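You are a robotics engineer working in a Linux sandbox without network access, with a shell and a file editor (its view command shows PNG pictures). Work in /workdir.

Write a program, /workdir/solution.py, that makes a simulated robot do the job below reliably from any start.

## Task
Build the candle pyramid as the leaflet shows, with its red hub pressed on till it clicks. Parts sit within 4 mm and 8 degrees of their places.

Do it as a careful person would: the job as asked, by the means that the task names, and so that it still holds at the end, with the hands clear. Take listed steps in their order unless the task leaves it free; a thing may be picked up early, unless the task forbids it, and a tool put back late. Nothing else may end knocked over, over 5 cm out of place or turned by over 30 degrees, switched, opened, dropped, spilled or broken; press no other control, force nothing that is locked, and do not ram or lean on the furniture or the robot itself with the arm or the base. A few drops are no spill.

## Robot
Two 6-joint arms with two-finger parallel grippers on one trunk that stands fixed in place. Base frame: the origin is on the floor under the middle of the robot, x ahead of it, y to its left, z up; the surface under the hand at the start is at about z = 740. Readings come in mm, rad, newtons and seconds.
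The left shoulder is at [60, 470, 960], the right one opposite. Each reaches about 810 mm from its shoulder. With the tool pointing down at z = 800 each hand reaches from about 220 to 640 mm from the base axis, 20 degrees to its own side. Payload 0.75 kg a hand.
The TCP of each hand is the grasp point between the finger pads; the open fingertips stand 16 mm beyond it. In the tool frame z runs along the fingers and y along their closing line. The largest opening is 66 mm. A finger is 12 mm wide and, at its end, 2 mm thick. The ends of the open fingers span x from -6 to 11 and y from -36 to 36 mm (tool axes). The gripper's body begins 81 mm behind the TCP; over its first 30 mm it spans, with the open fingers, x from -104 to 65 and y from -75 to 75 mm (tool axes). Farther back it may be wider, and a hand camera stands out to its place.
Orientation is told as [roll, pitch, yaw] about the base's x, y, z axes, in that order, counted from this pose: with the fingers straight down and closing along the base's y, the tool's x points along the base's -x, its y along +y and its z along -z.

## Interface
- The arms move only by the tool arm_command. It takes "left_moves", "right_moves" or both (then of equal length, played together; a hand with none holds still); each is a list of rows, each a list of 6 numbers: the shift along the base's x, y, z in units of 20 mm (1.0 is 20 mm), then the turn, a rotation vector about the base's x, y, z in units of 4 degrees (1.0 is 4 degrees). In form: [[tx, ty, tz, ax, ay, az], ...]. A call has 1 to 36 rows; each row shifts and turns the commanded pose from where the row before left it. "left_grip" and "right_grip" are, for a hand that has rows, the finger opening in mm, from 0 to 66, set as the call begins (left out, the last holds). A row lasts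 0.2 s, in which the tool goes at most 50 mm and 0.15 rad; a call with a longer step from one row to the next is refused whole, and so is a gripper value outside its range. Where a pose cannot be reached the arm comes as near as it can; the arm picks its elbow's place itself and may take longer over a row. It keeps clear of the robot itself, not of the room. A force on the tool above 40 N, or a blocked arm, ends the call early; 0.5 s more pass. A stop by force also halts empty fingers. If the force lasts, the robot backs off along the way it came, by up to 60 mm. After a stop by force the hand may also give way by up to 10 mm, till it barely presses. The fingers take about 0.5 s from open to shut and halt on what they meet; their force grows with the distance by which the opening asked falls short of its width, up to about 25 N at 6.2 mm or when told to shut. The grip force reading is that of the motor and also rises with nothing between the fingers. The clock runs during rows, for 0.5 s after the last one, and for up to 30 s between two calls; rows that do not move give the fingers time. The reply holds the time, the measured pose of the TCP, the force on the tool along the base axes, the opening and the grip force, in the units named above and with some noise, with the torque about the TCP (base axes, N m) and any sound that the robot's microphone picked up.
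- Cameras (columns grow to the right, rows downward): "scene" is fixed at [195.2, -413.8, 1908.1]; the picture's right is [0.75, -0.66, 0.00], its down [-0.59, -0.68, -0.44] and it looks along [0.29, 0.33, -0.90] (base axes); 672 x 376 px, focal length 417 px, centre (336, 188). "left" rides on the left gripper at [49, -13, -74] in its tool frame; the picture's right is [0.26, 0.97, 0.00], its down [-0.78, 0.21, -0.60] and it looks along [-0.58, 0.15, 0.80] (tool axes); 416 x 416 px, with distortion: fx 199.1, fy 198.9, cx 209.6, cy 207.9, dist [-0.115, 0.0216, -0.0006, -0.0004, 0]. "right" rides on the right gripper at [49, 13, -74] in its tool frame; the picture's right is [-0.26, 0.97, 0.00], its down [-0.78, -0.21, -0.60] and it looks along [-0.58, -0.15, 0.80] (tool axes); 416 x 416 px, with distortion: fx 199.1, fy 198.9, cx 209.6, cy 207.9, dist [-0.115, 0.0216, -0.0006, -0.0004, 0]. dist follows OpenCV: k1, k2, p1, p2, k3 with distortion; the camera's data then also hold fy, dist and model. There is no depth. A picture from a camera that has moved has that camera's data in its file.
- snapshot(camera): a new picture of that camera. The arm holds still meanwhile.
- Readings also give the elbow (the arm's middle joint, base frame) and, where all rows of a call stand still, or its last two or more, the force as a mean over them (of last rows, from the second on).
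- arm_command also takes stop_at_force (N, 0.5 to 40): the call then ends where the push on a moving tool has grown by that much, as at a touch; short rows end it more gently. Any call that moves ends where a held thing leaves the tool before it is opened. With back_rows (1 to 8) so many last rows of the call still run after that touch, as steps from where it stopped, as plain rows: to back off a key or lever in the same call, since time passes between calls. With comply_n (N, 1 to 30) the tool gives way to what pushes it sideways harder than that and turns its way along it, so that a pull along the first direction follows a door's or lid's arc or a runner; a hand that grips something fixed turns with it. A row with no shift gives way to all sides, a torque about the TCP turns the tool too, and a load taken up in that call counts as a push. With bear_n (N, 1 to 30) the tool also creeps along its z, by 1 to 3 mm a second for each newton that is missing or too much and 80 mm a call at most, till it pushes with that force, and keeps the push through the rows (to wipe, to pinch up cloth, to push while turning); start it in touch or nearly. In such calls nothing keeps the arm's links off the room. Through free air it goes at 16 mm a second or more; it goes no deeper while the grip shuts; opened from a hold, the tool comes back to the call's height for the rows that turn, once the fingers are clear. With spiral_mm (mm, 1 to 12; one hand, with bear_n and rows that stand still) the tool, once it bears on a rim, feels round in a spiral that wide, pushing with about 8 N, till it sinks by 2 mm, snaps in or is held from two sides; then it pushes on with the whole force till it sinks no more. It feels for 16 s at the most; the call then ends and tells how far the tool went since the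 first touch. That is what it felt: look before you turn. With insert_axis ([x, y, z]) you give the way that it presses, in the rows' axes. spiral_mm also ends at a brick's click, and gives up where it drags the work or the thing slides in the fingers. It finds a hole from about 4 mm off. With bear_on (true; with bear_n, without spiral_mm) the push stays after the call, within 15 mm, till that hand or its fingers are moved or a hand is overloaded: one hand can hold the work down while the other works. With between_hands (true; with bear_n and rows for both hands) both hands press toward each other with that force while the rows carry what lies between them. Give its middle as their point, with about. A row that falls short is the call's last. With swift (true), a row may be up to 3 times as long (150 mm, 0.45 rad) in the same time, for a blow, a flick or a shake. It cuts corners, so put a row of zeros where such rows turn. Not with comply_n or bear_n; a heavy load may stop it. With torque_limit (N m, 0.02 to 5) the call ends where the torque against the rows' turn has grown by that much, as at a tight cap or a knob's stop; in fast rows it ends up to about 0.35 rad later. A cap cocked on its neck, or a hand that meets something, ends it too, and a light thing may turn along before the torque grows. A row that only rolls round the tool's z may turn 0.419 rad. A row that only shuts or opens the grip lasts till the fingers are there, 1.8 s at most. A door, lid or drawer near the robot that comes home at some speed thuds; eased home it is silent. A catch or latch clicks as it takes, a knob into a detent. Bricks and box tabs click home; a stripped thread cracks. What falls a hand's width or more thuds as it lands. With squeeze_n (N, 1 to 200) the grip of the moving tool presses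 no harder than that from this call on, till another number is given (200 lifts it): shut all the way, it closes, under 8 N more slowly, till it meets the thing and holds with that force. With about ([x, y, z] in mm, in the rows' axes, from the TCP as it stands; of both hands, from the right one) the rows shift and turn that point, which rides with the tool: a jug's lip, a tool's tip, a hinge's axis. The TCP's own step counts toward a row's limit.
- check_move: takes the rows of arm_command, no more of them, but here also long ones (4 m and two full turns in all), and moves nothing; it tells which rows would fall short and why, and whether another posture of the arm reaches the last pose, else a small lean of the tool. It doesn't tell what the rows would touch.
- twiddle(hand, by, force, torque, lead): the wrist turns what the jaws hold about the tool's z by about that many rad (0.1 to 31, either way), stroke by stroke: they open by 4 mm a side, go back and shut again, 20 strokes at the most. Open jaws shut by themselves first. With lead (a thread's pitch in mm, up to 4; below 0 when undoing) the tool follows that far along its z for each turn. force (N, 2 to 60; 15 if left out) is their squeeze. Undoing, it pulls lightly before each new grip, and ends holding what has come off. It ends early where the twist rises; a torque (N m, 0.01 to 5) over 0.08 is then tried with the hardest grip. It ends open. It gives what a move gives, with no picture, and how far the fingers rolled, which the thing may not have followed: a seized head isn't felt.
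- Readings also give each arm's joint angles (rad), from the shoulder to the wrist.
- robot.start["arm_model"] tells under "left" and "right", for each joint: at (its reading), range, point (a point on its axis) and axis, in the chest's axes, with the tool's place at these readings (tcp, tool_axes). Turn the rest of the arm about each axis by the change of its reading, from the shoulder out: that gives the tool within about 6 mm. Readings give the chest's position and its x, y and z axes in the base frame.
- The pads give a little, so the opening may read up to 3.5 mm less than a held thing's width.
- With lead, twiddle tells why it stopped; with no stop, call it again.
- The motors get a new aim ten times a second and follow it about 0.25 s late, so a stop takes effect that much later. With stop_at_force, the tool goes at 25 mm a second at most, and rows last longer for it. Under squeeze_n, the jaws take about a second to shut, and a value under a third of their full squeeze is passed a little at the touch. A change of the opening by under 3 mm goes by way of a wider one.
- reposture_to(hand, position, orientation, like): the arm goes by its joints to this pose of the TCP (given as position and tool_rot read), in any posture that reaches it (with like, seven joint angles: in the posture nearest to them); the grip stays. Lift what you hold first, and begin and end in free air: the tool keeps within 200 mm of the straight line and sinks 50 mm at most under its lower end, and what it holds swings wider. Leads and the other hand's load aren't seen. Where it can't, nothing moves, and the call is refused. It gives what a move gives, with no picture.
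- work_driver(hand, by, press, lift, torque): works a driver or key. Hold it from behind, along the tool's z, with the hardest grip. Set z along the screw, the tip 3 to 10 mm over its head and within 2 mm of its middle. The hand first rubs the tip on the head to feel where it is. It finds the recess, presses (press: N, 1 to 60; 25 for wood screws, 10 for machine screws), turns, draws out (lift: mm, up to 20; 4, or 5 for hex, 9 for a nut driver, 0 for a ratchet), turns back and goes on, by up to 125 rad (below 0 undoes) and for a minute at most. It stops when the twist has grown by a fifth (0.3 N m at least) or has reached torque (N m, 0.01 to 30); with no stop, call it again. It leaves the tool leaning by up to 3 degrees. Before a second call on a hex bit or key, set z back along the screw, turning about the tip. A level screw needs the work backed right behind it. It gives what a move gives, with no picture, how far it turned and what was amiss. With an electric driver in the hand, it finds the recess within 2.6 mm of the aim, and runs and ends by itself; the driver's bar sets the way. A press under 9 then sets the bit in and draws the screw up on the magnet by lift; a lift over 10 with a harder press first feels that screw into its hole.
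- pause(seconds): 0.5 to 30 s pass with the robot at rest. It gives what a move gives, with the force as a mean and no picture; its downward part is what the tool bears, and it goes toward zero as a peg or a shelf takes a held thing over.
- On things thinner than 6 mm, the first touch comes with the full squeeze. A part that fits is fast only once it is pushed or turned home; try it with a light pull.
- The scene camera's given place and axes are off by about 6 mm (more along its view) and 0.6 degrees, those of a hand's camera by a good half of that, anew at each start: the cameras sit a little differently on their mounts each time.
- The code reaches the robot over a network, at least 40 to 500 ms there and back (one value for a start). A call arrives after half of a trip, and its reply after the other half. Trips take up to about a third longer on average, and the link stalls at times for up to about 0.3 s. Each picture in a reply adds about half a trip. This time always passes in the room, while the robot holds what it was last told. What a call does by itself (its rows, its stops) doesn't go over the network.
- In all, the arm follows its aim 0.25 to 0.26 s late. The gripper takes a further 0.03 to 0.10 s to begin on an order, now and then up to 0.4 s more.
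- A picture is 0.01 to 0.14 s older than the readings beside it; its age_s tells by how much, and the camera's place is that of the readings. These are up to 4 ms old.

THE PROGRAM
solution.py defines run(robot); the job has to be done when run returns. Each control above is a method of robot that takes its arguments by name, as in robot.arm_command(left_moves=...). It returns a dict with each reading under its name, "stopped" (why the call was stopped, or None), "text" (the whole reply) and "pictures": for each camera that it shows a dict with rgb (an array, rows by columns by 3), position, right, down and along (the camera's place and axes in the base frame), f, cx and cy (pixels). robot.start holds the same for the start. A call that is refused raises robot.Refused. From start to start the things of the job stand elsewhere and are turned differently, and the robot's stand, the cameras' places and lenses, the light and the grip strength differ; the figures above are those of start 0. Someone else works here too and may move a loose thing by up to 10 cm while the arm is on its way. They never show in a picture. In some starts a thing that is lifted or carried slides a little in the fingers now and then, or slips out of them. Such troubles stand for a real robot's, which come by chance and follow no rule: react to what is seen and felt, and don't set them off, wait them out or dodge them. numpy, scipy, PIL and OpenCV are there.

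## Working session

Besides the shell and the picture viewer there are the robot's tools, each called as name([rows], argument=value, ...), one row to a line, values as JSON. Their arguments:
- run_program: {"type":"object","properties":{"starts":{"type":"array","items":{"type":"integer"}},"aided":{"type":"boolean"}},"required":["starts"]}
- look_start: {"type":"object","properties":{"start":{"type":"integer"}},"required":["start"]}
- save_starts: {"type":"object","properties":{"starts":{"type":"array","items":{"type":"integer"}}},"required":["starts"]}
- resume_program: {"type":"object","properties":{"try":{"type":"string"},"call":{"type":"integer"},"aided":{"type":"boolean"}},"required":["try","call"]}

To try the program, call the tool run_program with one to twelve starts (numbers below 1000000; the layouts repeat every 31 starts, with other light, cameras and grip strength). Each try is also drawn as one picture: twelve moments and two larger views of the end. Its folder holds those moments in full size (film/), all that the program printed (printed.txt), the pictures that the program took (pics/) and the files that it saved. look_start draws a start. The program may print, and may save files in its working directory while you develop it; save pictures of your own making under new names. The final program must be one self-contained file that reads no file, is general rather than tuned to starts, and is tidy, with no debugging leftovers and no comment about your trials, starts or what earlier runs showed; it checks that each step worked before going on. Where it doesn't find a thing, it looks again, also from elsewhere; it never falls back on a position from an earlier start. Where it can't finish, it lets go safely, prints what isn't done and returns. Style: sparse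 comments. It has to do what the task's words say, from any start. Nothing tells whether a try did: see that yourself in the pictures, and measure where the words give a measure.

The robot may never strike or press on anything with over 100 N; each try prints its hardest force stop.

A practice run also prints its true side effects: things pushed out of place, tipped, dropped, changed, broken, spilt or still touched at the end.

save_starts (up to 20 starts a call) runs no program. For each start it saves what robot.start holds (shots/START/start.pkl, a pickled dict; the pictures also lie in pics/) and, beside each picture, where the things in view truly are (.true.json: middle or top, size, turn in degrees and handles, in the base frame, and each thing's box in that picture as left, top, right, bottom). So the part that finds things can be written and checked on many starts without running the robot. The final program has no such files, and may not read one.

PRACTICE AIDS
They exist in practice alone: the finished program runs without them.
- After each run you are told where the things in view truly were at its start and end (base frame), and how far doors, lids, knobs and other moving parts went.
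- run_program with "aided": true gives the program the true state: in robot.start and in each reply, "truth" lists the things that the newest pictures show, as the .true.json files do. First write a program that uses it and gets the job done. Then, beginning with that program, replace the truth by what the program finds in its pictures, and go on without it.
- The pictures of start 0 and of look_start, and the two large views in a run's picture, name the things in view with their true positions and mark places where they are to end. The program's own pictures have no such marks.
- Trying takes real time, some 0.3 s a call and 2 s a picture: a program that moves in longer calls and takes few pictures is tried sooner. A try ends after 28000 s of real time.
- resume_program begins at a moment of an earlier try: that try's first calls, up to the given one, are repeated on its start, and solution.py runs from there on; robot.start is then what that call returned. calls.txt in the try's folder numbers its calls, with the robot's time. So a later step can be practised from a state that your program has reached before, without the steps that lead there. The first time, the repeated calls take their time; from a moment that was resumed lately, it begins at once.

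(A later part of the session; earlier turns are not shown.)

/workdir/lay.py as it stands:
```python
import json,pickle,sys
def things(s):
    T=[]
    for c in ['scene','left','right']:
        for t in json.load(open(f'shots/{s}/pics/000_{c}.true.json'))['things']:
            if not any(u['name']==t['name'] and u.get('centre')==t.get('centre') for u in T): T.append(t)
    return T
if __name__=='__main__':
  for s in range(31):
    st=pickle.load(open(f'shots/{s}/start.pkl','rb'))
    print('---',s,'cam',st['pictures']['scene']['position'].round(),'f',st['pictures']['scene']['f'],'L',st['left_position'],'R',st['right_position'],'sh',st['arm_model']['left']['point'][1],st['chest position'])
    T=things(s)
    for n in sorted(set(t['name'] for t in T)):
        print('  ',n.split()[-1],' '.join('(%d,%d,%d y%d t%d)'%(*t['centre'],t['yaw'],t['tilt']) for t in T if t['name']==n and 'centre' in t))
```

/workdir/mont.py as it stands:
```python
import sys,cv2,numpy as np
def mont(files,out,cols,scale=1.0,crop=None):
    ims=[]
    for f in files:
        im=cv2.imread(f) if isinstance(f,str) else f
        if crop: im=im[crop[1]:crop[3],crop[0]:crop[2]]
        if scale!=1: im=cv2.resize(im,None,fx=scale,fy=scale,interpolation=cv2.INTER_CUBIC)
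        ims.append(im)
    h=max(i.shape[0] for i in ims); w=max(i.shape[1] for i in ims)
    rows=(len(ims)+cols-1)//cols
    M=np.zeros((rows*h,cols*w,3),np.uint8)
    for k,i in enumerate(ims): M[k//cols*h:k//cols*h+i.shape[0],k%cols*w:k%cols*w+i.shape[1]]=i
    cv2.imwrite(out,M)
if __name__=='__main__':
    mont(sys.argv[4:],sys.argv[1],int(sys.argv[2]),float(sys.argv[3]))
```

View /workdir/v/a.png

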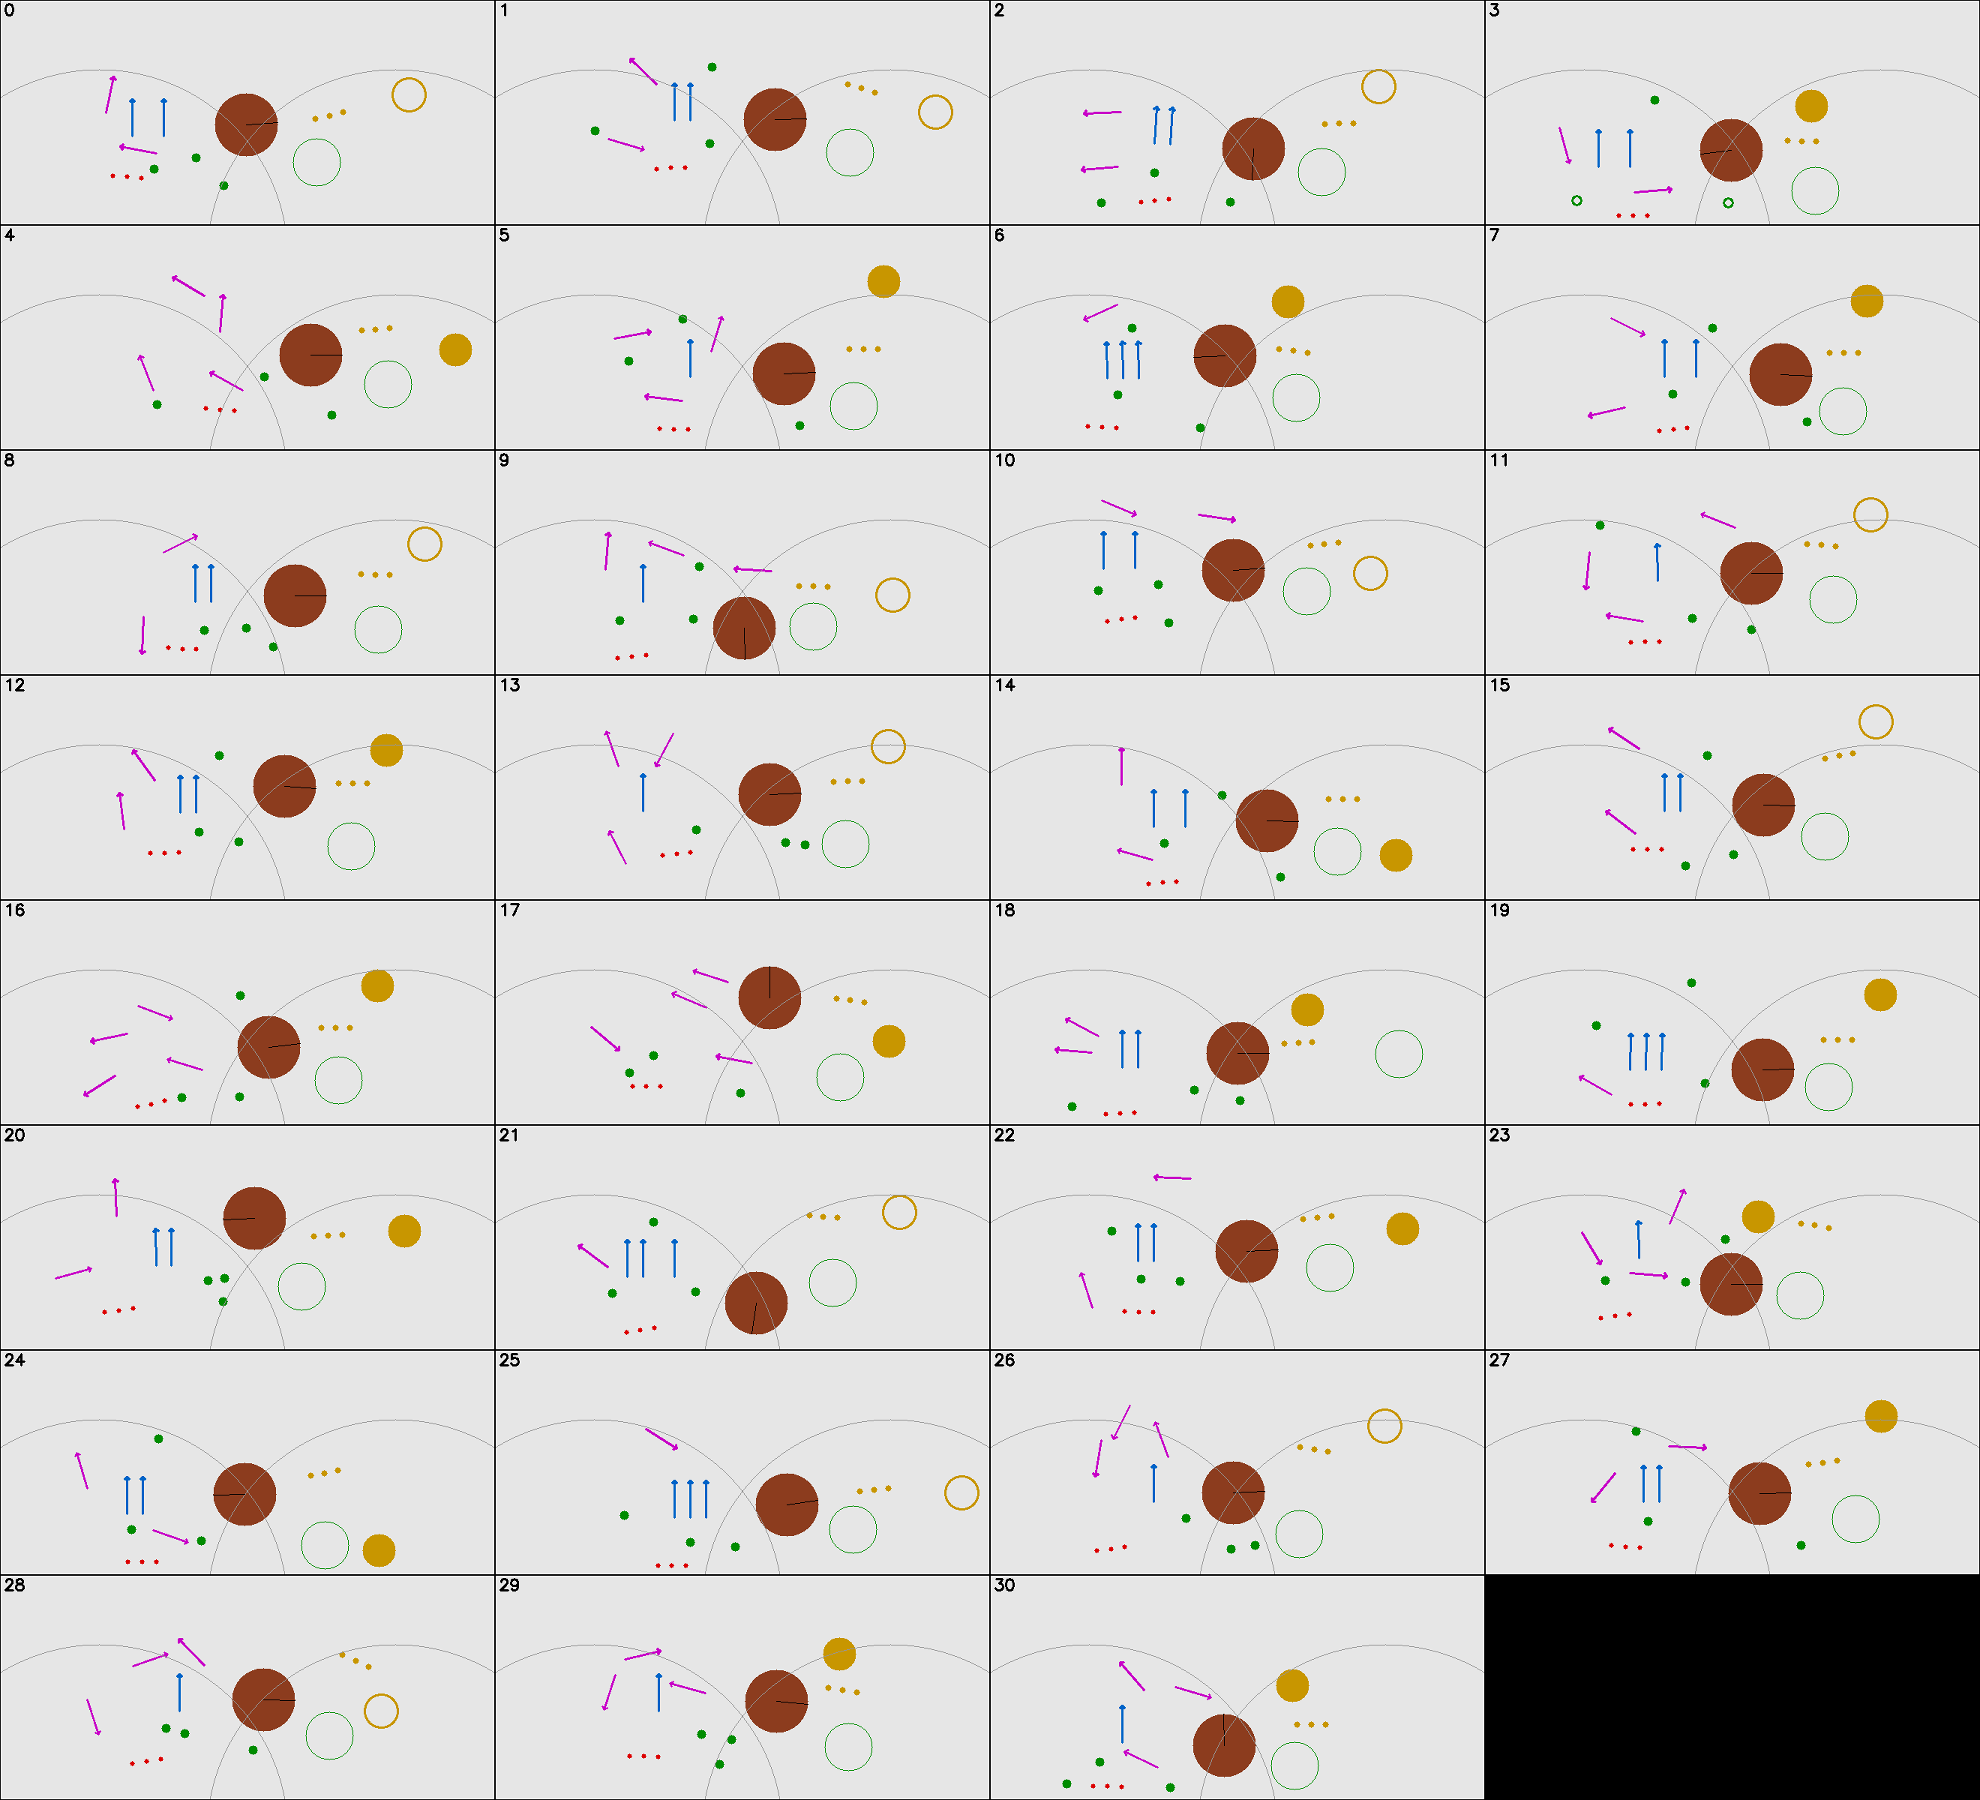

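```bash
cd /workdir; cat > solution.py <<'E'
import numpy as np, time, os, sys, pickle
from scipy.spatial.transform import Rotation as Rot
R0=np.diag([-1.,1,-1])
def pose(r,h): return np.array(r[h+'_position'],float), Rot.from_euler('xyz',r[h+'_tool_rot']).as_matrix()@R0
def run(robot):
    print(os.getcwd(), os.listdir('.'), os.path.exists('/workdir/lay.py'), os.cpu_count(), sys.version)
    print([a for a in dir(robot) if not a.startswith('_')])
    r=robot.start
    cmd={h:pose(r,h) for h in ('left','right')}
    def go(h,p,e,**k):
        R=Rot.from_euler('xyz',e,degrees=True).as_matrix()@R0
        p0,Ra=cmd[h]; d=np.array(p)-p0; w=Rot.from_matrix(R@Ra.T).as_rotvec()
        n=int(max(np.linalg.norm(d)/30,np.linalg.norm(w)/0.1))+1
        rows=[list(d/n/20)+list(np.degrees(w)/n/4)]*n
        t=time.time()
        r=robot.arm_command(**{h+'_moves':rows},**k)
        cmd[h]=(np.array(p,float),R)
        print('GO',p,e,'dt',time.time()-t,list(r['pictures']),r['stopped'],r['time'],r[h+'_position'],np.degrees(r[h+'_tool_rot']).round(1))
        return r
    r=go('right',[500,-120,1030],[0,0,0]); print(r['text']); print(r.keys())
    t=time.time(); r=robot.snapshot(camera='right'); print(time.time()-t, r['text'], r.keys())
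    for p,e in [([600,-100,1020],[0,-15,0]),([650,-60,980],[0,-20,0]),([650,-160,980],[0,-20,0]),([680,-160,1000],[0,-20,0]),([660,-110,930],[0,-20,0])]:
        go('right',p,e); robot.snapshot(camera='right')
    print(robot.check_move(right_moves=[[20,0,0,0,0,0]])['text'])
    go('right',[400,-300,1050],[0,0,0])
    robot.snapshot(camera='scene')
E
```

```text
(no output)
```

run_program(starts=[0], aided=true)

```text
start 0: the program ran to its end; ended at 11 s after 15 calls; force stops 0; side effects: none; picture: runs/003_start0/film.png
truly, at the start (base frame, mm): pyramid base middle [484.0, 4.0, 760.0], turned -85.0 degrees; turntable middle [579.0, -512.0, 835.0], turned 41.0 degrees; little fir tree middle [380.0, 163.0, 772.0], turned -178.0 degrees; pyramid candle middle [323.0, 427.0, 782.0], turned -94.0 degrees; little fir tree middle [345.0, 297.0, 772.0], turned -118.0 degrees; pyramid candle middle [320.0, 382.0, 782.0], turned -94.0 degrees; little fir tree middle [291.0, 75.0, 772.0], turned 111.0 degrees; pyramid candle middle [316.0, 337.0, 782.0], turned -94.0 degrees; turned pillar middle [504.0, -216.0, 841.0], turned -76.0 degrees; turned pillar middle [514.0, -260.0, 841.0], turned -76.0 degrees; turned pillar middle [525.0, -303.0, 841.0], turned -76.0 degrees; three-armed yoke middle [366.0, -220.0, 745.0], turned -88.0 degrees; pyramid vane middle [579.0, 436.0, 747.0], turned -12.0 degrees; pyramid vane middle [508.0, 365.0, 765.0], turned 0.0 degrees; pyramid vane middle [404.0, 346.0, 747.0], turned 79.0 degrees; pyramid vane middle [508.0, 265.0, 765.0], turned 0.0 degrees
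truly, at the end (base frame, mm): pyramid base middle [484.0, 4.0, 760.0], turned -85.0 degrees; turntable middle [579.0, -512.0, 835.0], turned 41.0 degrees; little fir tree middle [380.0, 163.0, 772.0], turned -178.0 degrees; pyramid candle middle [323.0, 427.0, 782.0], turned -94.0 degrees; little fir tree middle [345.0, 297.0, 772.0], turned -118.0 degrees; pyramid candle middle [320.0, 382.0, 782.0], turned -94.0 degrees; little fir tree middle [291.0, 75.0, 772.0], turned 111.0 degrees; pyramid candle middle [316.0, 337.0, 782.0], turned -94.0 degrees; turned pillar middle [504.0, -216.0, 841.0], turned -76.0 degrees; turned pillar middle [514.0, -260.0, 841.0], turned -76.0 degrees; turned pillar middle [525.0, -303.0, 841.0], turned -76.0 degrees; three-armed yoke middle [366.0, -220.0, 745.0], turned -88.0 degrees; pyramid vane middle [579.0, 436.0, 747.0], turned -12.0 degrees; pyramid vane middle [508.0, 365.0, 765.0], turned 0.0 degrees; pyramid vane middle [404.0, 346.0, 747.0], turned 79.0 degrees; pyramid vane middle [508.0, 265.0, 765.0], turned 0.0 degrees
['.link', 'solution.py', 'printed.txt', 'pics'] True 2 3.13.15 (main, Aug  5 2026, 12:25:43) [GCC 15.3.0]
['Refused', 'start']
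GO [500, -120, 1030] [0, 0, 0] dt 1.900116205215454 [] None 1.8 [473.0, -112.5, 1013.6] [-0.7  0.9  0. ]
time: 1.8
left_position: [393.3, 265.8, 1005.2]
left_tool_rot: [0.014, 0.021, -0.002]
left_wrist_force: [-4.0, 1.2, -2.5]
left_wrist_torque: [-0.04, -0.08, 0.03]
left_width: 65.9
left_gripper_force: 0.1
left_joint angles: [0.55, 0.134, 0.0, 1.585, 0.0, 1.447, 0.548]
left_elbow: [144.7, 417.9, 1249.3]
right_position: [473.0, -112.5, 1013.6]
right_tool_rot: [-0.012, 0.016, 0.0]
right_wrist_force: [0.3, 1.4, -1.4]
right_wrist_torque: [-0.11, 0.05, -0.09]
right_width: 66.0
right_gripper_force: 0.1
right_joint angles: [0.714, 0.935, 0.0, 0.209, 0.002, 2.016, 0.714]
right_elbow: [270.8, -290.5, 1089.9]
right hand out of reach, approached as far as the arm can: row 6 (row 6: the arm is stretched; short by 31.0 mm and 0.0 rad)
right joints allow a turn about the tool's z of: [2.269, -3.665]
chest position: [0.0, -0.0, 960.2]
chest axes: [[1.0, 0.0, 0.0], [0.0, 1.0, 0.0], [0.0, 0.0, 1.0]]
dict_keys(['stopped', 'text', 'time', 'left_position', 'left_tool_rot', 'left_wrist_force', 'left_wrist_torque', 'left_width', 'left_gripper_force', 'left_joint angles', 'left_elbow', 'right_position', 'right_tool_rot', 'right_wrist_force', 'right_wrist_torque', 'right_width', 'right_gripper_force', 'right_joint angles', 'right_elbow', 'right hand out of reach, approached as far as the arm can', "right joints allow a turn about the tool's z of", 'chest position', 'chest axes', 'truth', 'pictures'])
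1.4630427360534668 taken dict_keys(['stopped', 'text', 'taken', 'truth', 'pictures'])
GO [600, -100, 1020] [0, -15, 0] dt 0.9687116146087646 [] None 2.8 [476.6, -109.6, 1011.4] [-0.1  0.1  0. ]
GO [650, -60, 980] [0, -20, 0] dt 1.01700758934021 [] None 3.7 [480.0, -109.3, 1008.9] [-0.2 -0.6 -0.3]
GO [650, -160, 980] [0, -20, 0] dt 1.6018285751342773 [] None 5.3 [481.2, -207.0, 1008.6] [ 0.  -0.1 -0.1]
GO [680, -160, 1000] [0, -20, 0] dt 1.1129772663116455 [] None 6.5 [507.6, -208.6, 1035.3] [ 0.4 -0.7  0. ]
GO [660, -110, 930] [0, -20, 0] dt 1.334540605545044 [] None 7.8 [490.6, -162.0, 965.5] [ 0.6 -0.8  0.4]
right hand would fall short: row 1 (row 1: the arm is stretched; short by 345.0 mm and 0.0 rad; no clear posture reaches the last pose from here)
GO [400, -300, 1050] [0, 0, 0] dt 2.9289779663085938 [] None 11.0 [230.9, -346.5, 1091.8] [ 0.6 18.4  0. ]
```

```bash
cd /workdir; ls -R runs/003_start0 | head -60; cat runs/003_start0/calls.txt | cut -c1-250; cat > kin.py <<'E'
import numpy as np, pickle
from scipy.spatial.transform import Rotation as Rot
for s in (0,1,5):
  st=pickle.load(open(f'shots/{s}/start.pkl','rb'))
  for h in ('left','right'):
    m=st['arm_model'][h]
    P=np.array(m['point']);A=np.array(m['axis']);q=np.array(m['at']);tcp=np.array(m['tcp']);T=np.array(m['tool_axes']).T
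    for i in range(6,-1,-1):
        if i==2: continue
        R=Rot.from_rotvec(-q[i]*A[i]/np.linalg.norm(A[i])).as_matrix()
        P[i+1:]=(P[i+1:]-P[i])@R.T+P[i];A[i+1:]=A[i+1:]@R.T;tcp=R@(tcp-P[i])+P[i];T=R@T
    if s==0: print(h,P.round(1),A.round(3),tcp.round(1),T.round(3),m['range'],sep='\n')
    else: print(P[3:].round(1).tolist(),tcp.round(1))
E
python3 kin.py
```

```text
runs/003_start0:
calls.txt
film
film.png
pics
printed.txt
solution.py

runs/003_start0/film:
00_0s.png
01_0s.png
02_5s.png
03_5s.png
04_5s.png
05_11s.png
06_11s.png
07_11s.png
08_11s.png
09_11s.png
10_11s.png
11_11s.png

runs/003_start0/pics:
000_left.json
000_left.png
000_right.json
000_right.png
000_scene.json
000_scene.png
002_right.json
002_right.png
004_right.json
004_right.png
006_right.json
006_right.png
009_right.json
009_right.png
011_right.json
011_right.png
013_right.json
013_right.png
017_scene.json
017_scene.png
1 1.8 s arm_command
2 1.9 s snapshot
3 2.8 s arm_command
4 2.9 s snapshot
5 3.7 s arm_command
6 3.8 s snapshot
7 5.3 s arm_command
8 5.4 s snapshot
9 6.5 s arm_command
10 6.6 s snapshot
11 7.8 s arm_command
12 7.9 s snapshot
13 8.0 s check_move
14 11.0 s arm_command
15 11.2 s snapshot
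left
[[ 60.  470.  -48. ]
 [ 60.  470.   -0. ]
 [ 60.  470.   -0. ]
 [119.6 470.  300. ]
 [119.6 470.1 499.9]
 [119.5 470.1 599.9]
 [119.5 470.  704.8]]
[[ 0.  0. -1.]
 [-0.  1.  0.]
 [ 0.  0.  0.]
 [-0.  1. -0.]
 [-0.  0. -1.]
 [-0.  1. -0.]
 [-0.  0. -1.]]
[119.5 470.  799.7]
[[ 1.     0.001 -0.001]
 [-0.001  1.    -0.   ]
 [ 0.001  0.     1.   ]]
[[-3.05433, 3.05433], [-1.81514, 1.22173], [0.0, 0.0], [0.03491, 3.10669], [-3.05433, 3.05433], [-1.8326, 2.19911], [-3.05433, 3.05433]]
right
[[  60.  -470.   -48.1]
 [  60.  -470.     0. ]
 [  60.  -470.     0. ]
 [ 119.5 -470.1  300. ]
 [ 119.5 -470.1  500. ]
 [ 119.6 -470.   600. ]
 [ 119.6 -470.   704.7]]
[[ 0.  0.  1.]
 [-0.  1.  0.]
 [ 0.  0.  0.]
 [-0.  1.  0.]
 [ 0. -0.  1.]
 [-0.  1.  0.]
 [ 0. -0.  1.]]
[ 119.5 -470.   799.7]
[[ 1.    -0.001 -0.001]
 [ 0.001  1.    -0.   ]
 [ 0.001 -0.     1.   ]]
[[-3.05433, 3.05433], [-1.81514, 1.22173], [0.0, 0.0], [0.03491, 3.10669], [-3.05433, 3.05433], [-1.8326, 2.19911], [-3.05433, 3.05433]]
[[119.6, 470.0, 300.0], [119.6, 470.0, 500.0], [119.6, 470.0, 599.9], [119.5, 470.0, 704.6]] [119.4 470.  799.7]
[[119.6, -470.0, 300.0], [119.6, -470.0, 499.9], [119.6, -470.0, 600.0], [119.6, -470.0, 704.7]] [ 119.5 -469.9  799.8]
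[[119.6, 470.0, 300.0], [119.6, 470.0, 499.9], [119.7, 470.0, 600.0], [119.7, 470.0, 704.7]] [119.6 470.1 799.7]
[[119.6, -470.0, 300.0], [119.6, -470.0, 499.9], [119.6, -470.0, 600.0], [119.6, -469.9, 704.7]] [ 119.5 -470.   799.7]
```

View /workdir/runs/003_start0/film.png

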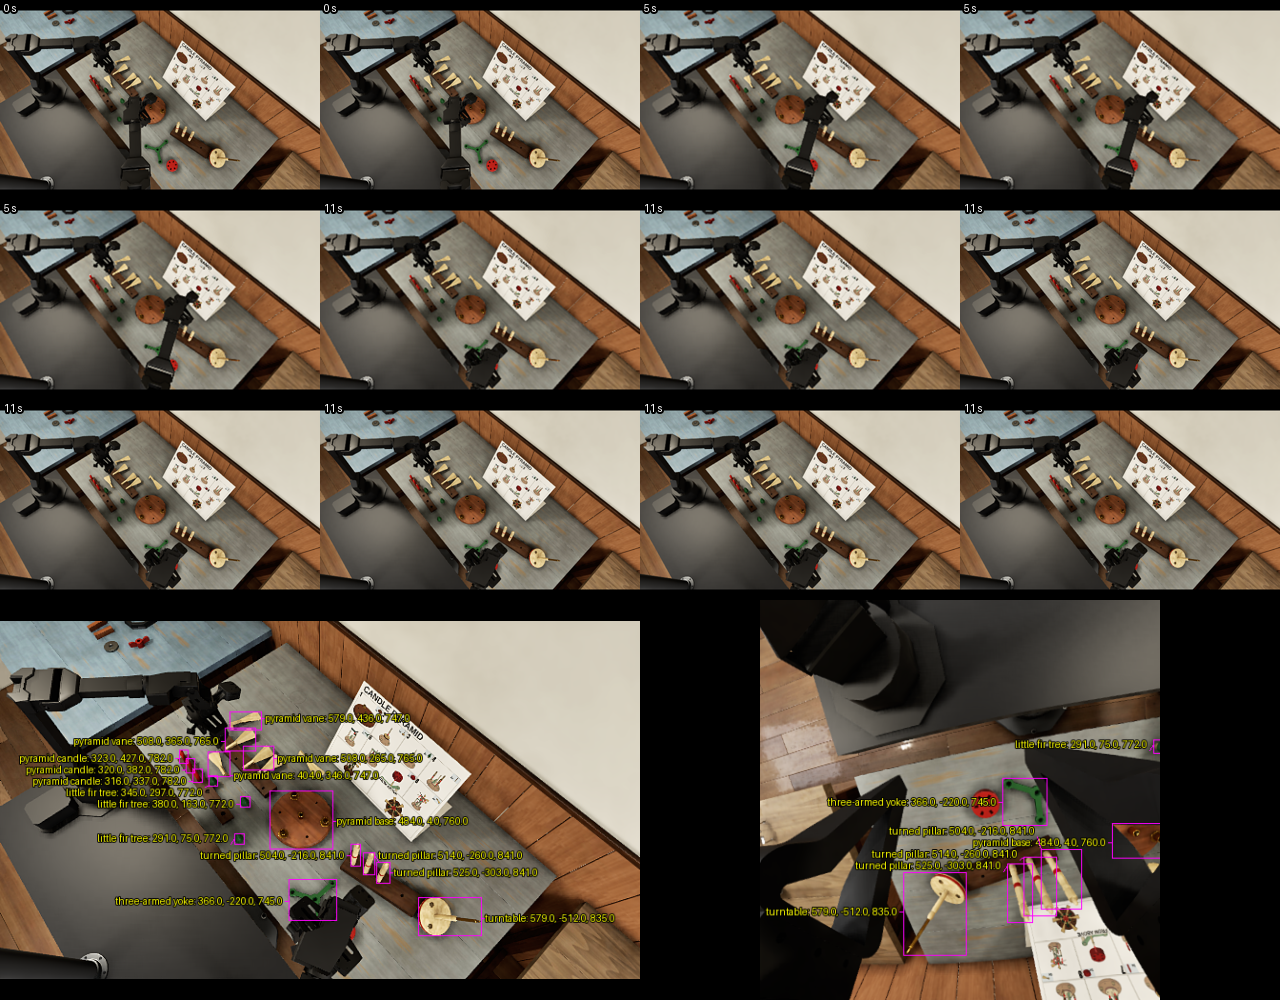

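```bash
cd /workdir; cat > xlib.py <<'E'
import numpy as np, time, os, sys, pickle
from scipy.spatial.transform import Rotation as Rot
R0=np.diag([-1.,1,-1])
SG={'left':-1,'right':1}
def Rz(a): c,s=np.cos(a),np.sin(a); return np.array([[c,-s,0],[s,c,0],[0,0,1.]])
def Ry(a): c,s=np.cos(a),np.sin(a); return np.array([[c,0,s],[0,1.,0],[-s,0,c]])
def Rx(a): c,s=np.cos(a),np.sin(a); return np.array([[1.,0,0],[0,c,-s],[0,s,c]])
def rv(w): return Rot.from_rotvec(w).as_matrix()
def lg(R): return Rot.from_matrix(R).as_rotvec()
D=np.pi/180
LO=np.array([-3.054,-1.815,0.035,-3.054,-1.83,-3.054]);HI=np.array([3.054,1.2217,3.1,3.054,2.199,3.054])
def sh(h): return np.array([60,-470*SG[h],960.])
def fk(h,q):
    s=SG[h]; A=Rz(s*q[0])@Ry(q[1]); p=sh(h)+A@[59.55,0,300]; A=A@Ry(q[2]); p=p+A@[0,0,300]
    A=A@Rz(s*q[3])@Ry(q[4])@Rz(s*q[5]); return p+A@[0,0,199.8],A
def ik(h,p,R):
    s=SG[h]; w=p-R[:,2]*199.8-sh(h); a=np.arctan2(w[1],w[0]); r=np.hypot(w[0],w[1]); d=np.linalg.norm(w)
    L=np.hypot(59.55,300); b=np.arctan2(59.55,300); c=(d*d-L*L-300**2)/(2*L*300)
    if abs(c)>1: return None
    e=np.arccos(c); q2=np.arctan2(r,w[2])-np.arctan2(300*np.sin(e),L+300*np.cos(e))-b; q3=e+b
    M=(Rz(a)@Ry(q2+q3)).T@R
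    q5=np.arccos(np.clip(M[2,2],-1,1)); q4=np.arctan2(M[1,2],M[0,2]); q6=np.arctan2(M[2,1],-M[2,0])
    return np.array([s*a,q2,q3,s*q4,q5,s*q6])
def ok(q): return q is not None and (q>LO+.03).all() and (q<HI-.03).all() and q[2]>0.35
def pose(r,h): return np.array(r[h+'_position'],float), Rot.from_euler('xyz',r[h+'_tool_rot']).as_matrix()@R0
def joints(r,h): q=np.array(r[h+'_joint angles']); return q[[0,1,3,4,5,6]]
def tool(az,tilt,roll=0): return Rz(az*D)@Ry(-tilt*D)@Rz(roll*D)@R0
def azim(h,p): d=np.array(p)-sh(h); return np.arctan2(d[1],d[0])/D
CAMP={'left':np.array([49,-13,-74.]),'right':np.array([49,13,-74.])}
CAMZ={'left':np.array([-.58,.15,.8]),'right':np.array([-.58,-.15,.8])}
class X:
    def __init__(s,robot):
        s.rb=robot; s.r=robot.start; s.cmd={h:pose(s.r,h) for h in SG}; s.log=[('start',None,dict(s.r))]
    def call(s,name,**k):
        r=getattr(s.rb,name)(**k); s.log.append((name,k,r,{h:(c[0].copy(),c[1].copy()) for h,c in s.cmd.items()}))
        if 'left_position' in r: s.r=r
        return r
    def go(s,h,p,R,speed=35,wait=1,joint=False,**k):
        p=np.array(p,float); p0,Ra=s.cmd[h]; q1=ik(h,p,R)
        if not ok(q1): print('UNREACH',p,q1); return None
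        d=p-p0; w=lg(R@Ra.T); n=int(max(np.linalg.norm(d)/speed,np.linalg.norm(w)/(0.1*speed/35)))+1
        if joint:
            q0=ik(h,p0,Ra); n=int(max(n*1.3,abs(q1-q0).max()/0.08))+1
            P=[fk(h,q0+(q1-q0)*i/n) for i in range(1,n+1)]
        else: P=[(p0+d*i/n,rv(w*i/n)@Ra) for i in range(1,n+1)]
        rows=[]
        for pp,RR in P+[P[-1]]*wait:
            rows.append(list((pp-p0)/20)+list(lg(RR@Ra.T)/D/4)); p0,Ra=pp,RR
        s.cmd[h]=(p,R)
        while rows:
            r=s.call('arm_command',**{h+'_moves':rows[:36]},**k); rows=rows[36:]
        pm,Rm=pose(r,h)
        print('GO',h,p.round(),'t',r['time'],'err',(pm-p).round(1),(lg(Rm@R.T)/D).round(1),'F',r[h+'_wrist_force'],r['stopped'],[l for l in r['text'].split('\n') if 'reach' in l or 'sound' in l or 'hear' in l])
        return r
    def grip(s,h,w,**k):
        r=s.call('arm_command',**{h+'_moves':[[0]*6],h+'_grip':w},**k); print('grip',w,r[h+'_width'],r[h+'_gripper_force']); return r
    def snap(s,c): return s.call('snapshot',camera=c)
    def look(s,h,target,dist,az,tilt,roll=0,**k):
        R=tool(az,tilt,roll); p=np.array(target)-R@(CAMP[h]+CAMZ[h]*dist)
        if s.go(h,p,R,joint=True,wait=2,**k): return s.snap(h)
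    def save(s,n='log.pkl'): pickle.dump(s.log,open(n,'wb'))
E
cat > solution.py <<'E'
import sys; sys.path.insert(0,'/workdir')
from xlib import *
def run(robot):
    x=X(robot)
    for h in SG: print(ik(h,*pose(x.r,h)),joints(x.r,h))
    h='right'
    x.go(h,[430,-200,1030],tool(20,20),joint=True)
    for tg,d in [((800,-100,900),330),((790,-100,900),220),((810,0,960),170),((810,-100,960),150),((810,-200,960),150),((780,-200,880),150),((780,-100,880),150),((780,0,880),170),((760,-100,830),170)]:
        x.look(h,tg,d,15,35)
    x.save()
E
python3 - <<'E'
import pickle,numpy as np
p=pickle.load(open('/workdir/shots/0/start.pkl','rb'))['pictures']['scene']
def hit(u,v,z):
    d=p['along']+p['right']*(u-p['cx'])/p['f']+p['down']*(v-p['cy'])/p['f']; return (p['position']+d*(z-p['position'][2])/d[2]).round()
print(hit(341,140,740),hit(432,231,740))
for z in (960,980,1000,1020,1040): print(hit(383,63,z),hit(495,161,z))
print(hit(300,23,740),hit(138,122,740),hit(584,268,740))
E
```

```text
[701. 144. 740.] [ 695. -274.  740.]
[879. 160. 960.] [ 867. -274.  960.]
[864. 148. 980.] [ 853. -277.  980.]
[ 850.  136. 1000.] [ 839. -280. 1000.]
[ 836.  124. 1020.] [ 825. -283. 1020.]
[ 821.  112. 1040.] [ 811. -286. 1040.]
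[935. 651. 740.] [230. 648. 740.] [ 940. -635.  740.]
```

```bash
cd /workdir; cat > solution.py <<'E'
import sys; sys.path.insert(0,'/workdir')
from xlib import *
def run(robot):
    x=X(robot)
    for h in SG: print(ik(h,*pose(x.r,h)),joints(x.r,h))
    h='right'
    x.go(h,[430,-200,1030],tool(20,20),joint=True)
    for tg,d in [((780,-65,860),300),((790,-170,890),190),((790,-65,890),190),((790,30,890),200),((770,-170,850),190),((770,-65,850),190),((735,-65,795),210)]:
        for tilt in (25,35,45,55):
            if x.look(h,tg,d,15,tilt): break
    x.save()
E
```

```text
(no output)
```

run_program(starts=[0])

```text
start 0: the program ran to its end; ended at 17 s after 13 calls; force stops 0; side effects: none; picture: runs/004_start0/film.png
truly, at the start (base frame, mm): pyramid base middle [484.0, 4.0, 760.0], turned -85.0 degrees; turntable middle [579.0, -512.0, 835.0], turned 41.0 degrees; little fir tree middle [380.0, 163.0, 772.0], turned -178.0 degrees; pyramid candle middle [323.0, 427.0, 782.0], turned -94.0 degrees; little fir tree middle [345.0, 297.0, 772.0], turned -118.0 degrees; pyramid candle middle [320.0, 382.0, 782.0], turned -94.0 degrees; little fir tree middle [291.0, 75.0, 772.0], turned 111.0 degrees; pyramid candle middle [316.0, 337.0, 782.0], turned -94.0 degrees; turned pillar middle [504.0, -216.0, 841.0], turned -76.0 degrees; turned pillar middle [514.0, -260.0, 841.0], turned -76.0 degrees; turned pillar middle [525.0, -303.0, 841.0], turned -76.0 degrees; three-armed yoke middle [366.0, -220.0, 745.0], turned -88.0 degrees; pyramid vane middle [579.0, 436.0, 747.0], turned -12.0 degrees; pyramid vane middle [508.0, 365.0, 765.0], turned 0.0 degrees; pyramid vane middle [404.0, 346.0, 747.0], turned 79.0 degrees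; pyramid vane middle [508.0, 265.0, 765.0], turned 0.0 degrees
truly, at the end (base frame, mm): pyramid base middle [484.0, 4.0, 760.0], turned -85.0 degrees; turntable middle [579.0, -512.0, 835.0], turned 41.0 degrees; little fir tree middle [380.0, 163.0, 772.0], turned -178.0 degrees; pyramid candle middle [323.0, 427.0, 782.0], turned -94.0 degrees; little fir tree middle [345.0, 297.0, 772.0], turned -118.0 degrees; pyramid candle middle [320.0, 382.0, 782.0], turned -94.0 degrees; little fir tree middle [291.0, 75.0, 772.0], turned 111.0 degrees; pyramid candle middle [316.0, 337.0, 782.0], turned -94.0 degrees; turned pillar middle [504.0, -216.0, 841.0], turned -76.0 degrees; turned pillar middle [514.0, -260.0, 841.0], turned -76.0 degrees; turned pillar middle [525.0, -303.0, 841.0], turned -76.0 degrees; three-armed yoke middle [366.0, -220.0, 745.0], turned -88.0 degrees; pyramid vane middle [579.0, 436.0, 747.0], turned -12.0 degrees; pyramid vane middle [508.0, 365.0, 765.0], turned 0.0 degrees; pyramid vane middle [404.0, 346.0, 747.0], turned 79.0 degrees; pyramid vane middle [508.0, 265.0, 765.0], turned 0.0 degrees
[ 0.55066486  0.13407257  1.58556455 -0.00191045  1.44186553  0.54883335] [ 0.55   0.134  1.587 -0.002  1.442  0.548]
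[9.46195434e-01 4.75539443e-01 1.18638009e+00 1.30729952e-03
 1.50165682e+00 9.40971779e-01] [0.946 0.476 1.185 0.002 1.503 0.939]
GO right [ 430. -200. 1030.] t 2.4 err [ 0.8  3.5 -4. ] [0.3 1.1 0.3] F [7.7, 7.7, 1.4] None []
UNREACH [594.52535795 -81.56894278 957.61980993] None
GO right [581. -85. 924.] t 5.4 err [-1.1 -4.1 -3.7] [-0.2  1.   0.6] F [-9.4, -9.8, 1.0] None []
UNREACH [ 700.57123189 -177.9155854   934.82776977] None
GO right [ 694. -180.  919.] t 7.9 err [-2.5 -1.6 -5.5] [0.4 0.8 0.3] F [-17.7, -8.5, -1.1] None []
UNREACH [700.57123189 -72.9155854  934.82776977] None
UNREACH [694.34989088 -74.5825887  918.79098155] None
UNREACH [690.9129367  -75.5035178  901.87939392] None
GO right [690. -76. 885.] t 10.6 err [-1.9  0.4 -2.9] [0.1 0.6 0.9] F [-4.9, -3.7, 3.0] None []
UNREACH [691.83978881  21.29774575 939.62704615] None
UNREACH [684.9402113   19.44900953 922.01745457] None
UNREACH [681.09913284  18.41979566 903.43502884] None
UNREACH [680.43326268  18.24137628 884.44438656] None
UNREACH [ 680.57123189 -177.9155854   894.82776977] None
GO right [ 674. -180.  879.] t 12.9 err [ -3.5  -0.3 -19.5] [0.1 1.8 0.7] F [11.8, 5.5, -3.4] None []
UNREACH [680.57123189 -72.9155854  894.82776977] None
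UNREACH [674.34989088 -74.5825887  878.79098155] None
GO right [671. -76. 862.] t 15.2 err [-4.1 -2.1 -5.2] [-0.3  0.9  1.1] F [-14.2, -11.9, 2.2] None []
UNREACH [628.10834572 -74.4889231  849.42632253] None
GO right [621. -77. 830.] t 16.9 err [ -5.1  -4.1 -18.6] [-0.7  1.3  0.8] F [15.8, 12.9, -4.2] None []
```

```bash
cd /workdir; ls runs/004_start0 runs/004_start0/pics; python3 -c "
from mont import *
import glob
f=sorted(glob.glob('runs/004_start0/pics/*right.png'))[1:]
mont([cv2.rotate(cv2.imread(a),cv2.ROTATE_180) for a in f],'v/a.png',3,1.6)"
```

```text
runs/004_start0:
calls.txt
film
film.png
log.pkl
pics
printed.txt
solution.py

runs/004_start0/pics:
000_left.json
000_left.png
000_right.json
000_right.png
000_scene.json
000_scene.png
004_right.json
004_right.png
006_right.json
006_right.png
009_right.json
009_right.png
011_right.json
011_right.png
013_right.json
013_right.png
016_right.json
016_right.png
```

View /workdir/v/a.png

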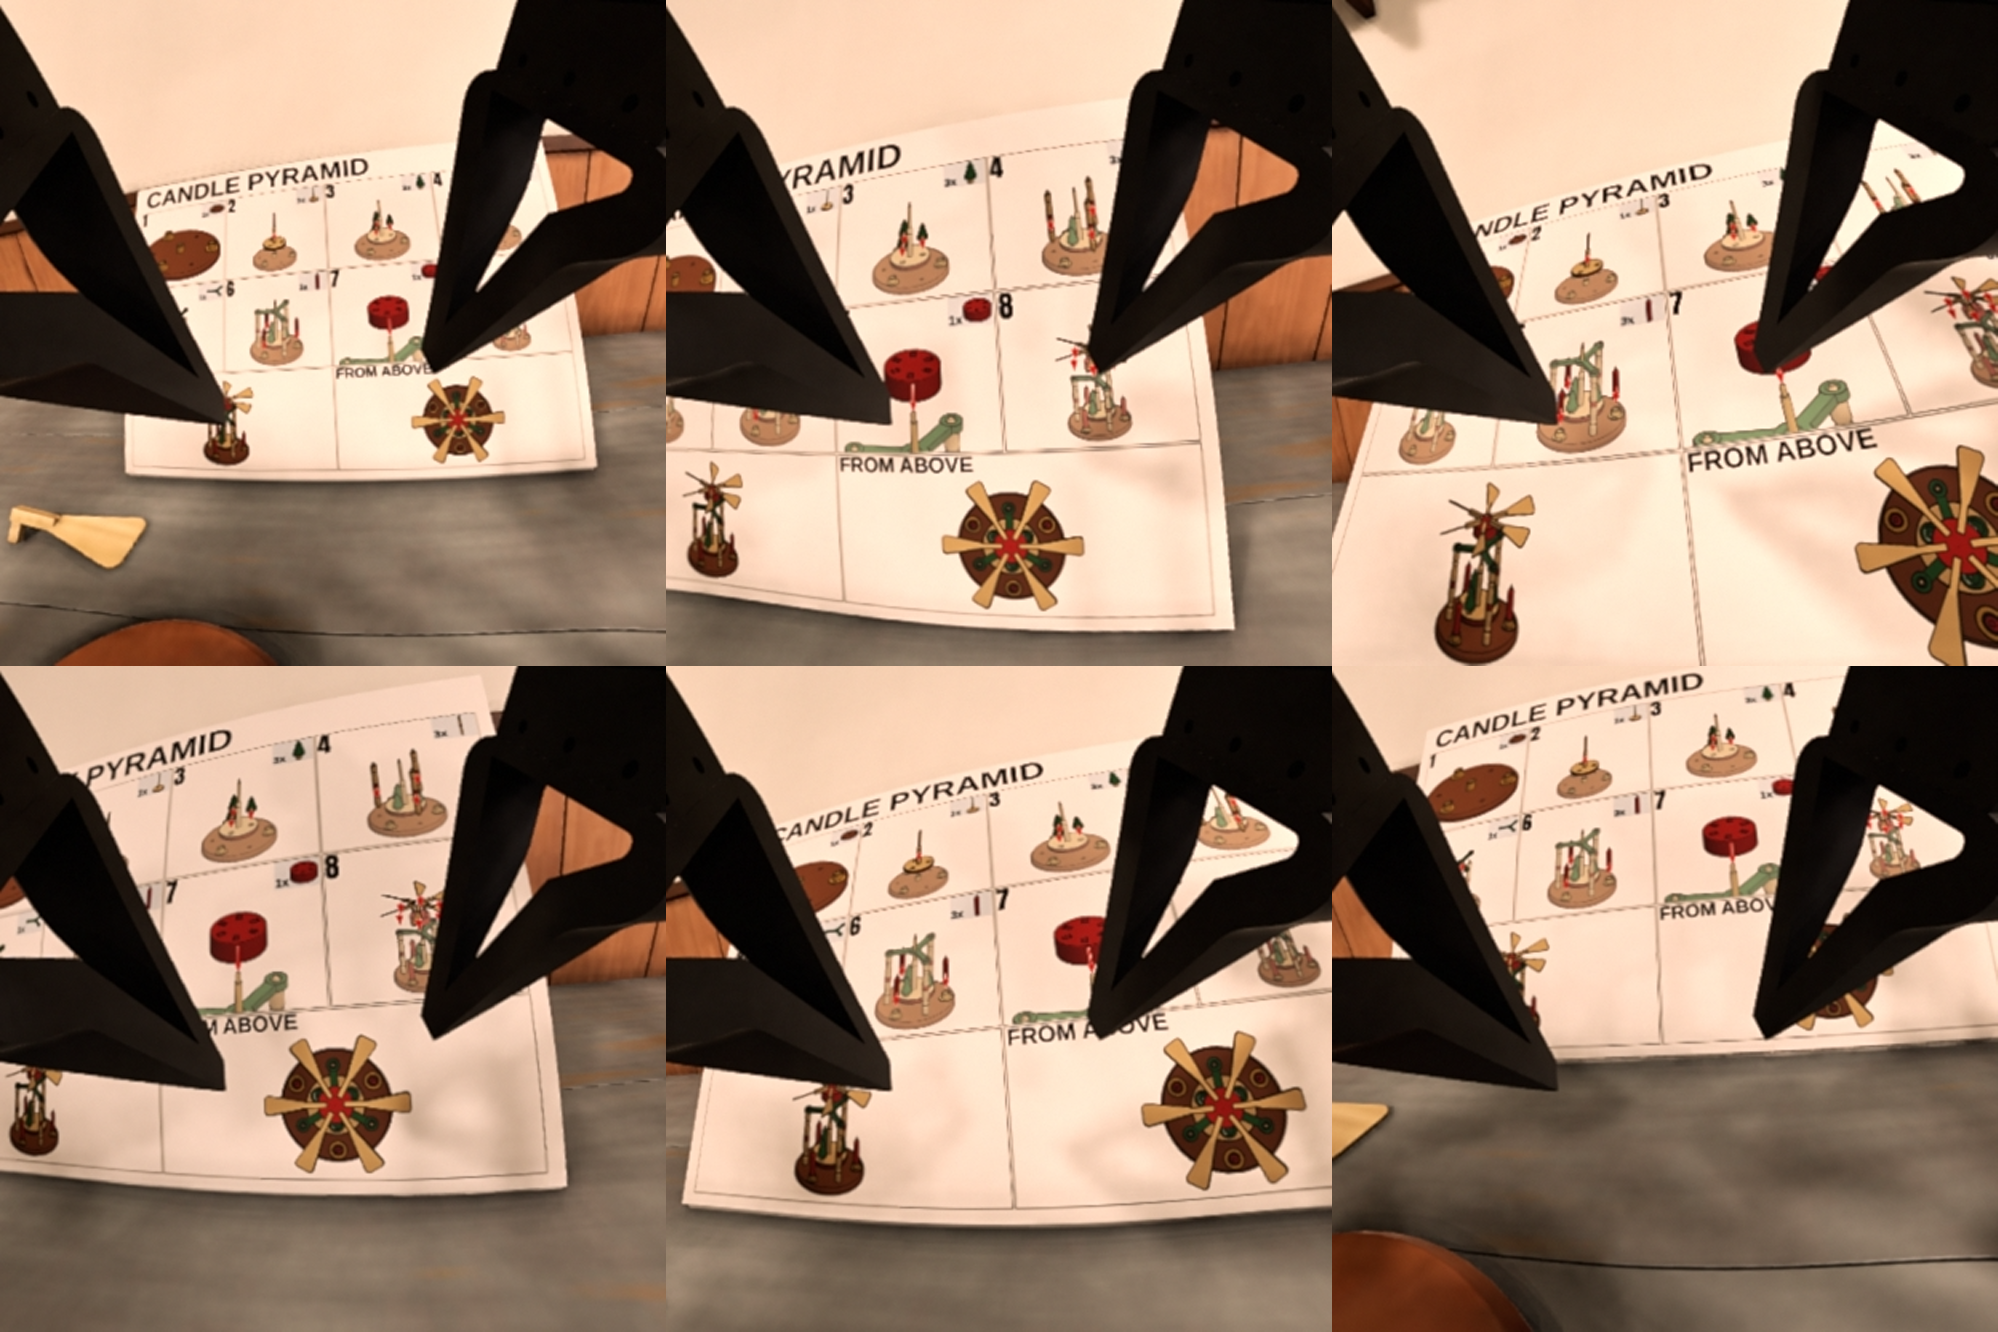

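```bash
cd /workdir; python3 -c "
from mont import *
R=lambda n:cv2.rotate(cv2.imread('runs/004_start0/pics/%03d_right.png'%n),cv2.ROTATE_180)
z=lambda im,x,y,s:cv2.resize(im[y:y+s,x:x+s],(660,660),interpolation=cv2.INTER_LANCZOS4)
mont([z(R(13),290,220,120),z(R(9),35,295,120),z(R(9),100,195,110),z(R(11),110,55,100),z(R(11),205,20,100),z(R(11),100,140,100)],'v/a.png',3)"
cat > solution.py <<'E'
import sys; sys.path.insert(0,'/workdir')
from xlib import *
def run(robot):
    x=X(robot)
    def look(h,tg,d,tilts,roll=0,daz=0):
        az=azim(h,tg)+daz
        for t in tilts:
            R=tool(az,t,roll); p=np.array(tg)-R@(CAMP[h]+CAMZ[h]*d)
            if ok(ik(h,p,R)):
                x.look(h,tg,d,az,t,roll); return
        print('no',tg)
    h='right'
    x.go('left',[330,330,1030],tool(-20,0),joint=True)
    B=(484,4,760)
    look(h,B,260,(-20,-10,0,10))
    look(h,B,190,(-20,-10,0,10))
    look(h,B,190,(20,))
    look(h,B,200,(20,25),170)
    x.go(h,[330,-200,930],tool(40,0),joint=True)
    look(h,(366,-220,745),180,(-30,))
    look(h,(366,-220,745),160,(0,))
    look(h,(345,-335,755),140,(-30,))
    look(h,(345,-335,755),130,(15,))
    look(h,(514,-260,840),230,(20,))
    look(h,(514,-260,900),170,(30,))
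    look(h,(565,-525,820),230,(20,))
    look(h,(545,-535,770),180,(10,))
    look(h,(610,-490,900),180,(25,))
    h='left'
    look(h,(508,365,765),180,(-30,-20,-10,0))
    look(h,(404,346,747),150,(-25,))
    look(h,(404,346,747),170,(0,),80)
    look(h,(508,265,765),170,(0,),90)
    look(h,(508,265,765),170,(0,),-90)
    look(h,(380,163,772),150,(20,))
    look(h,(320,382,782),170,(10,))
    x.save()
E
```

```text
(no output)
```

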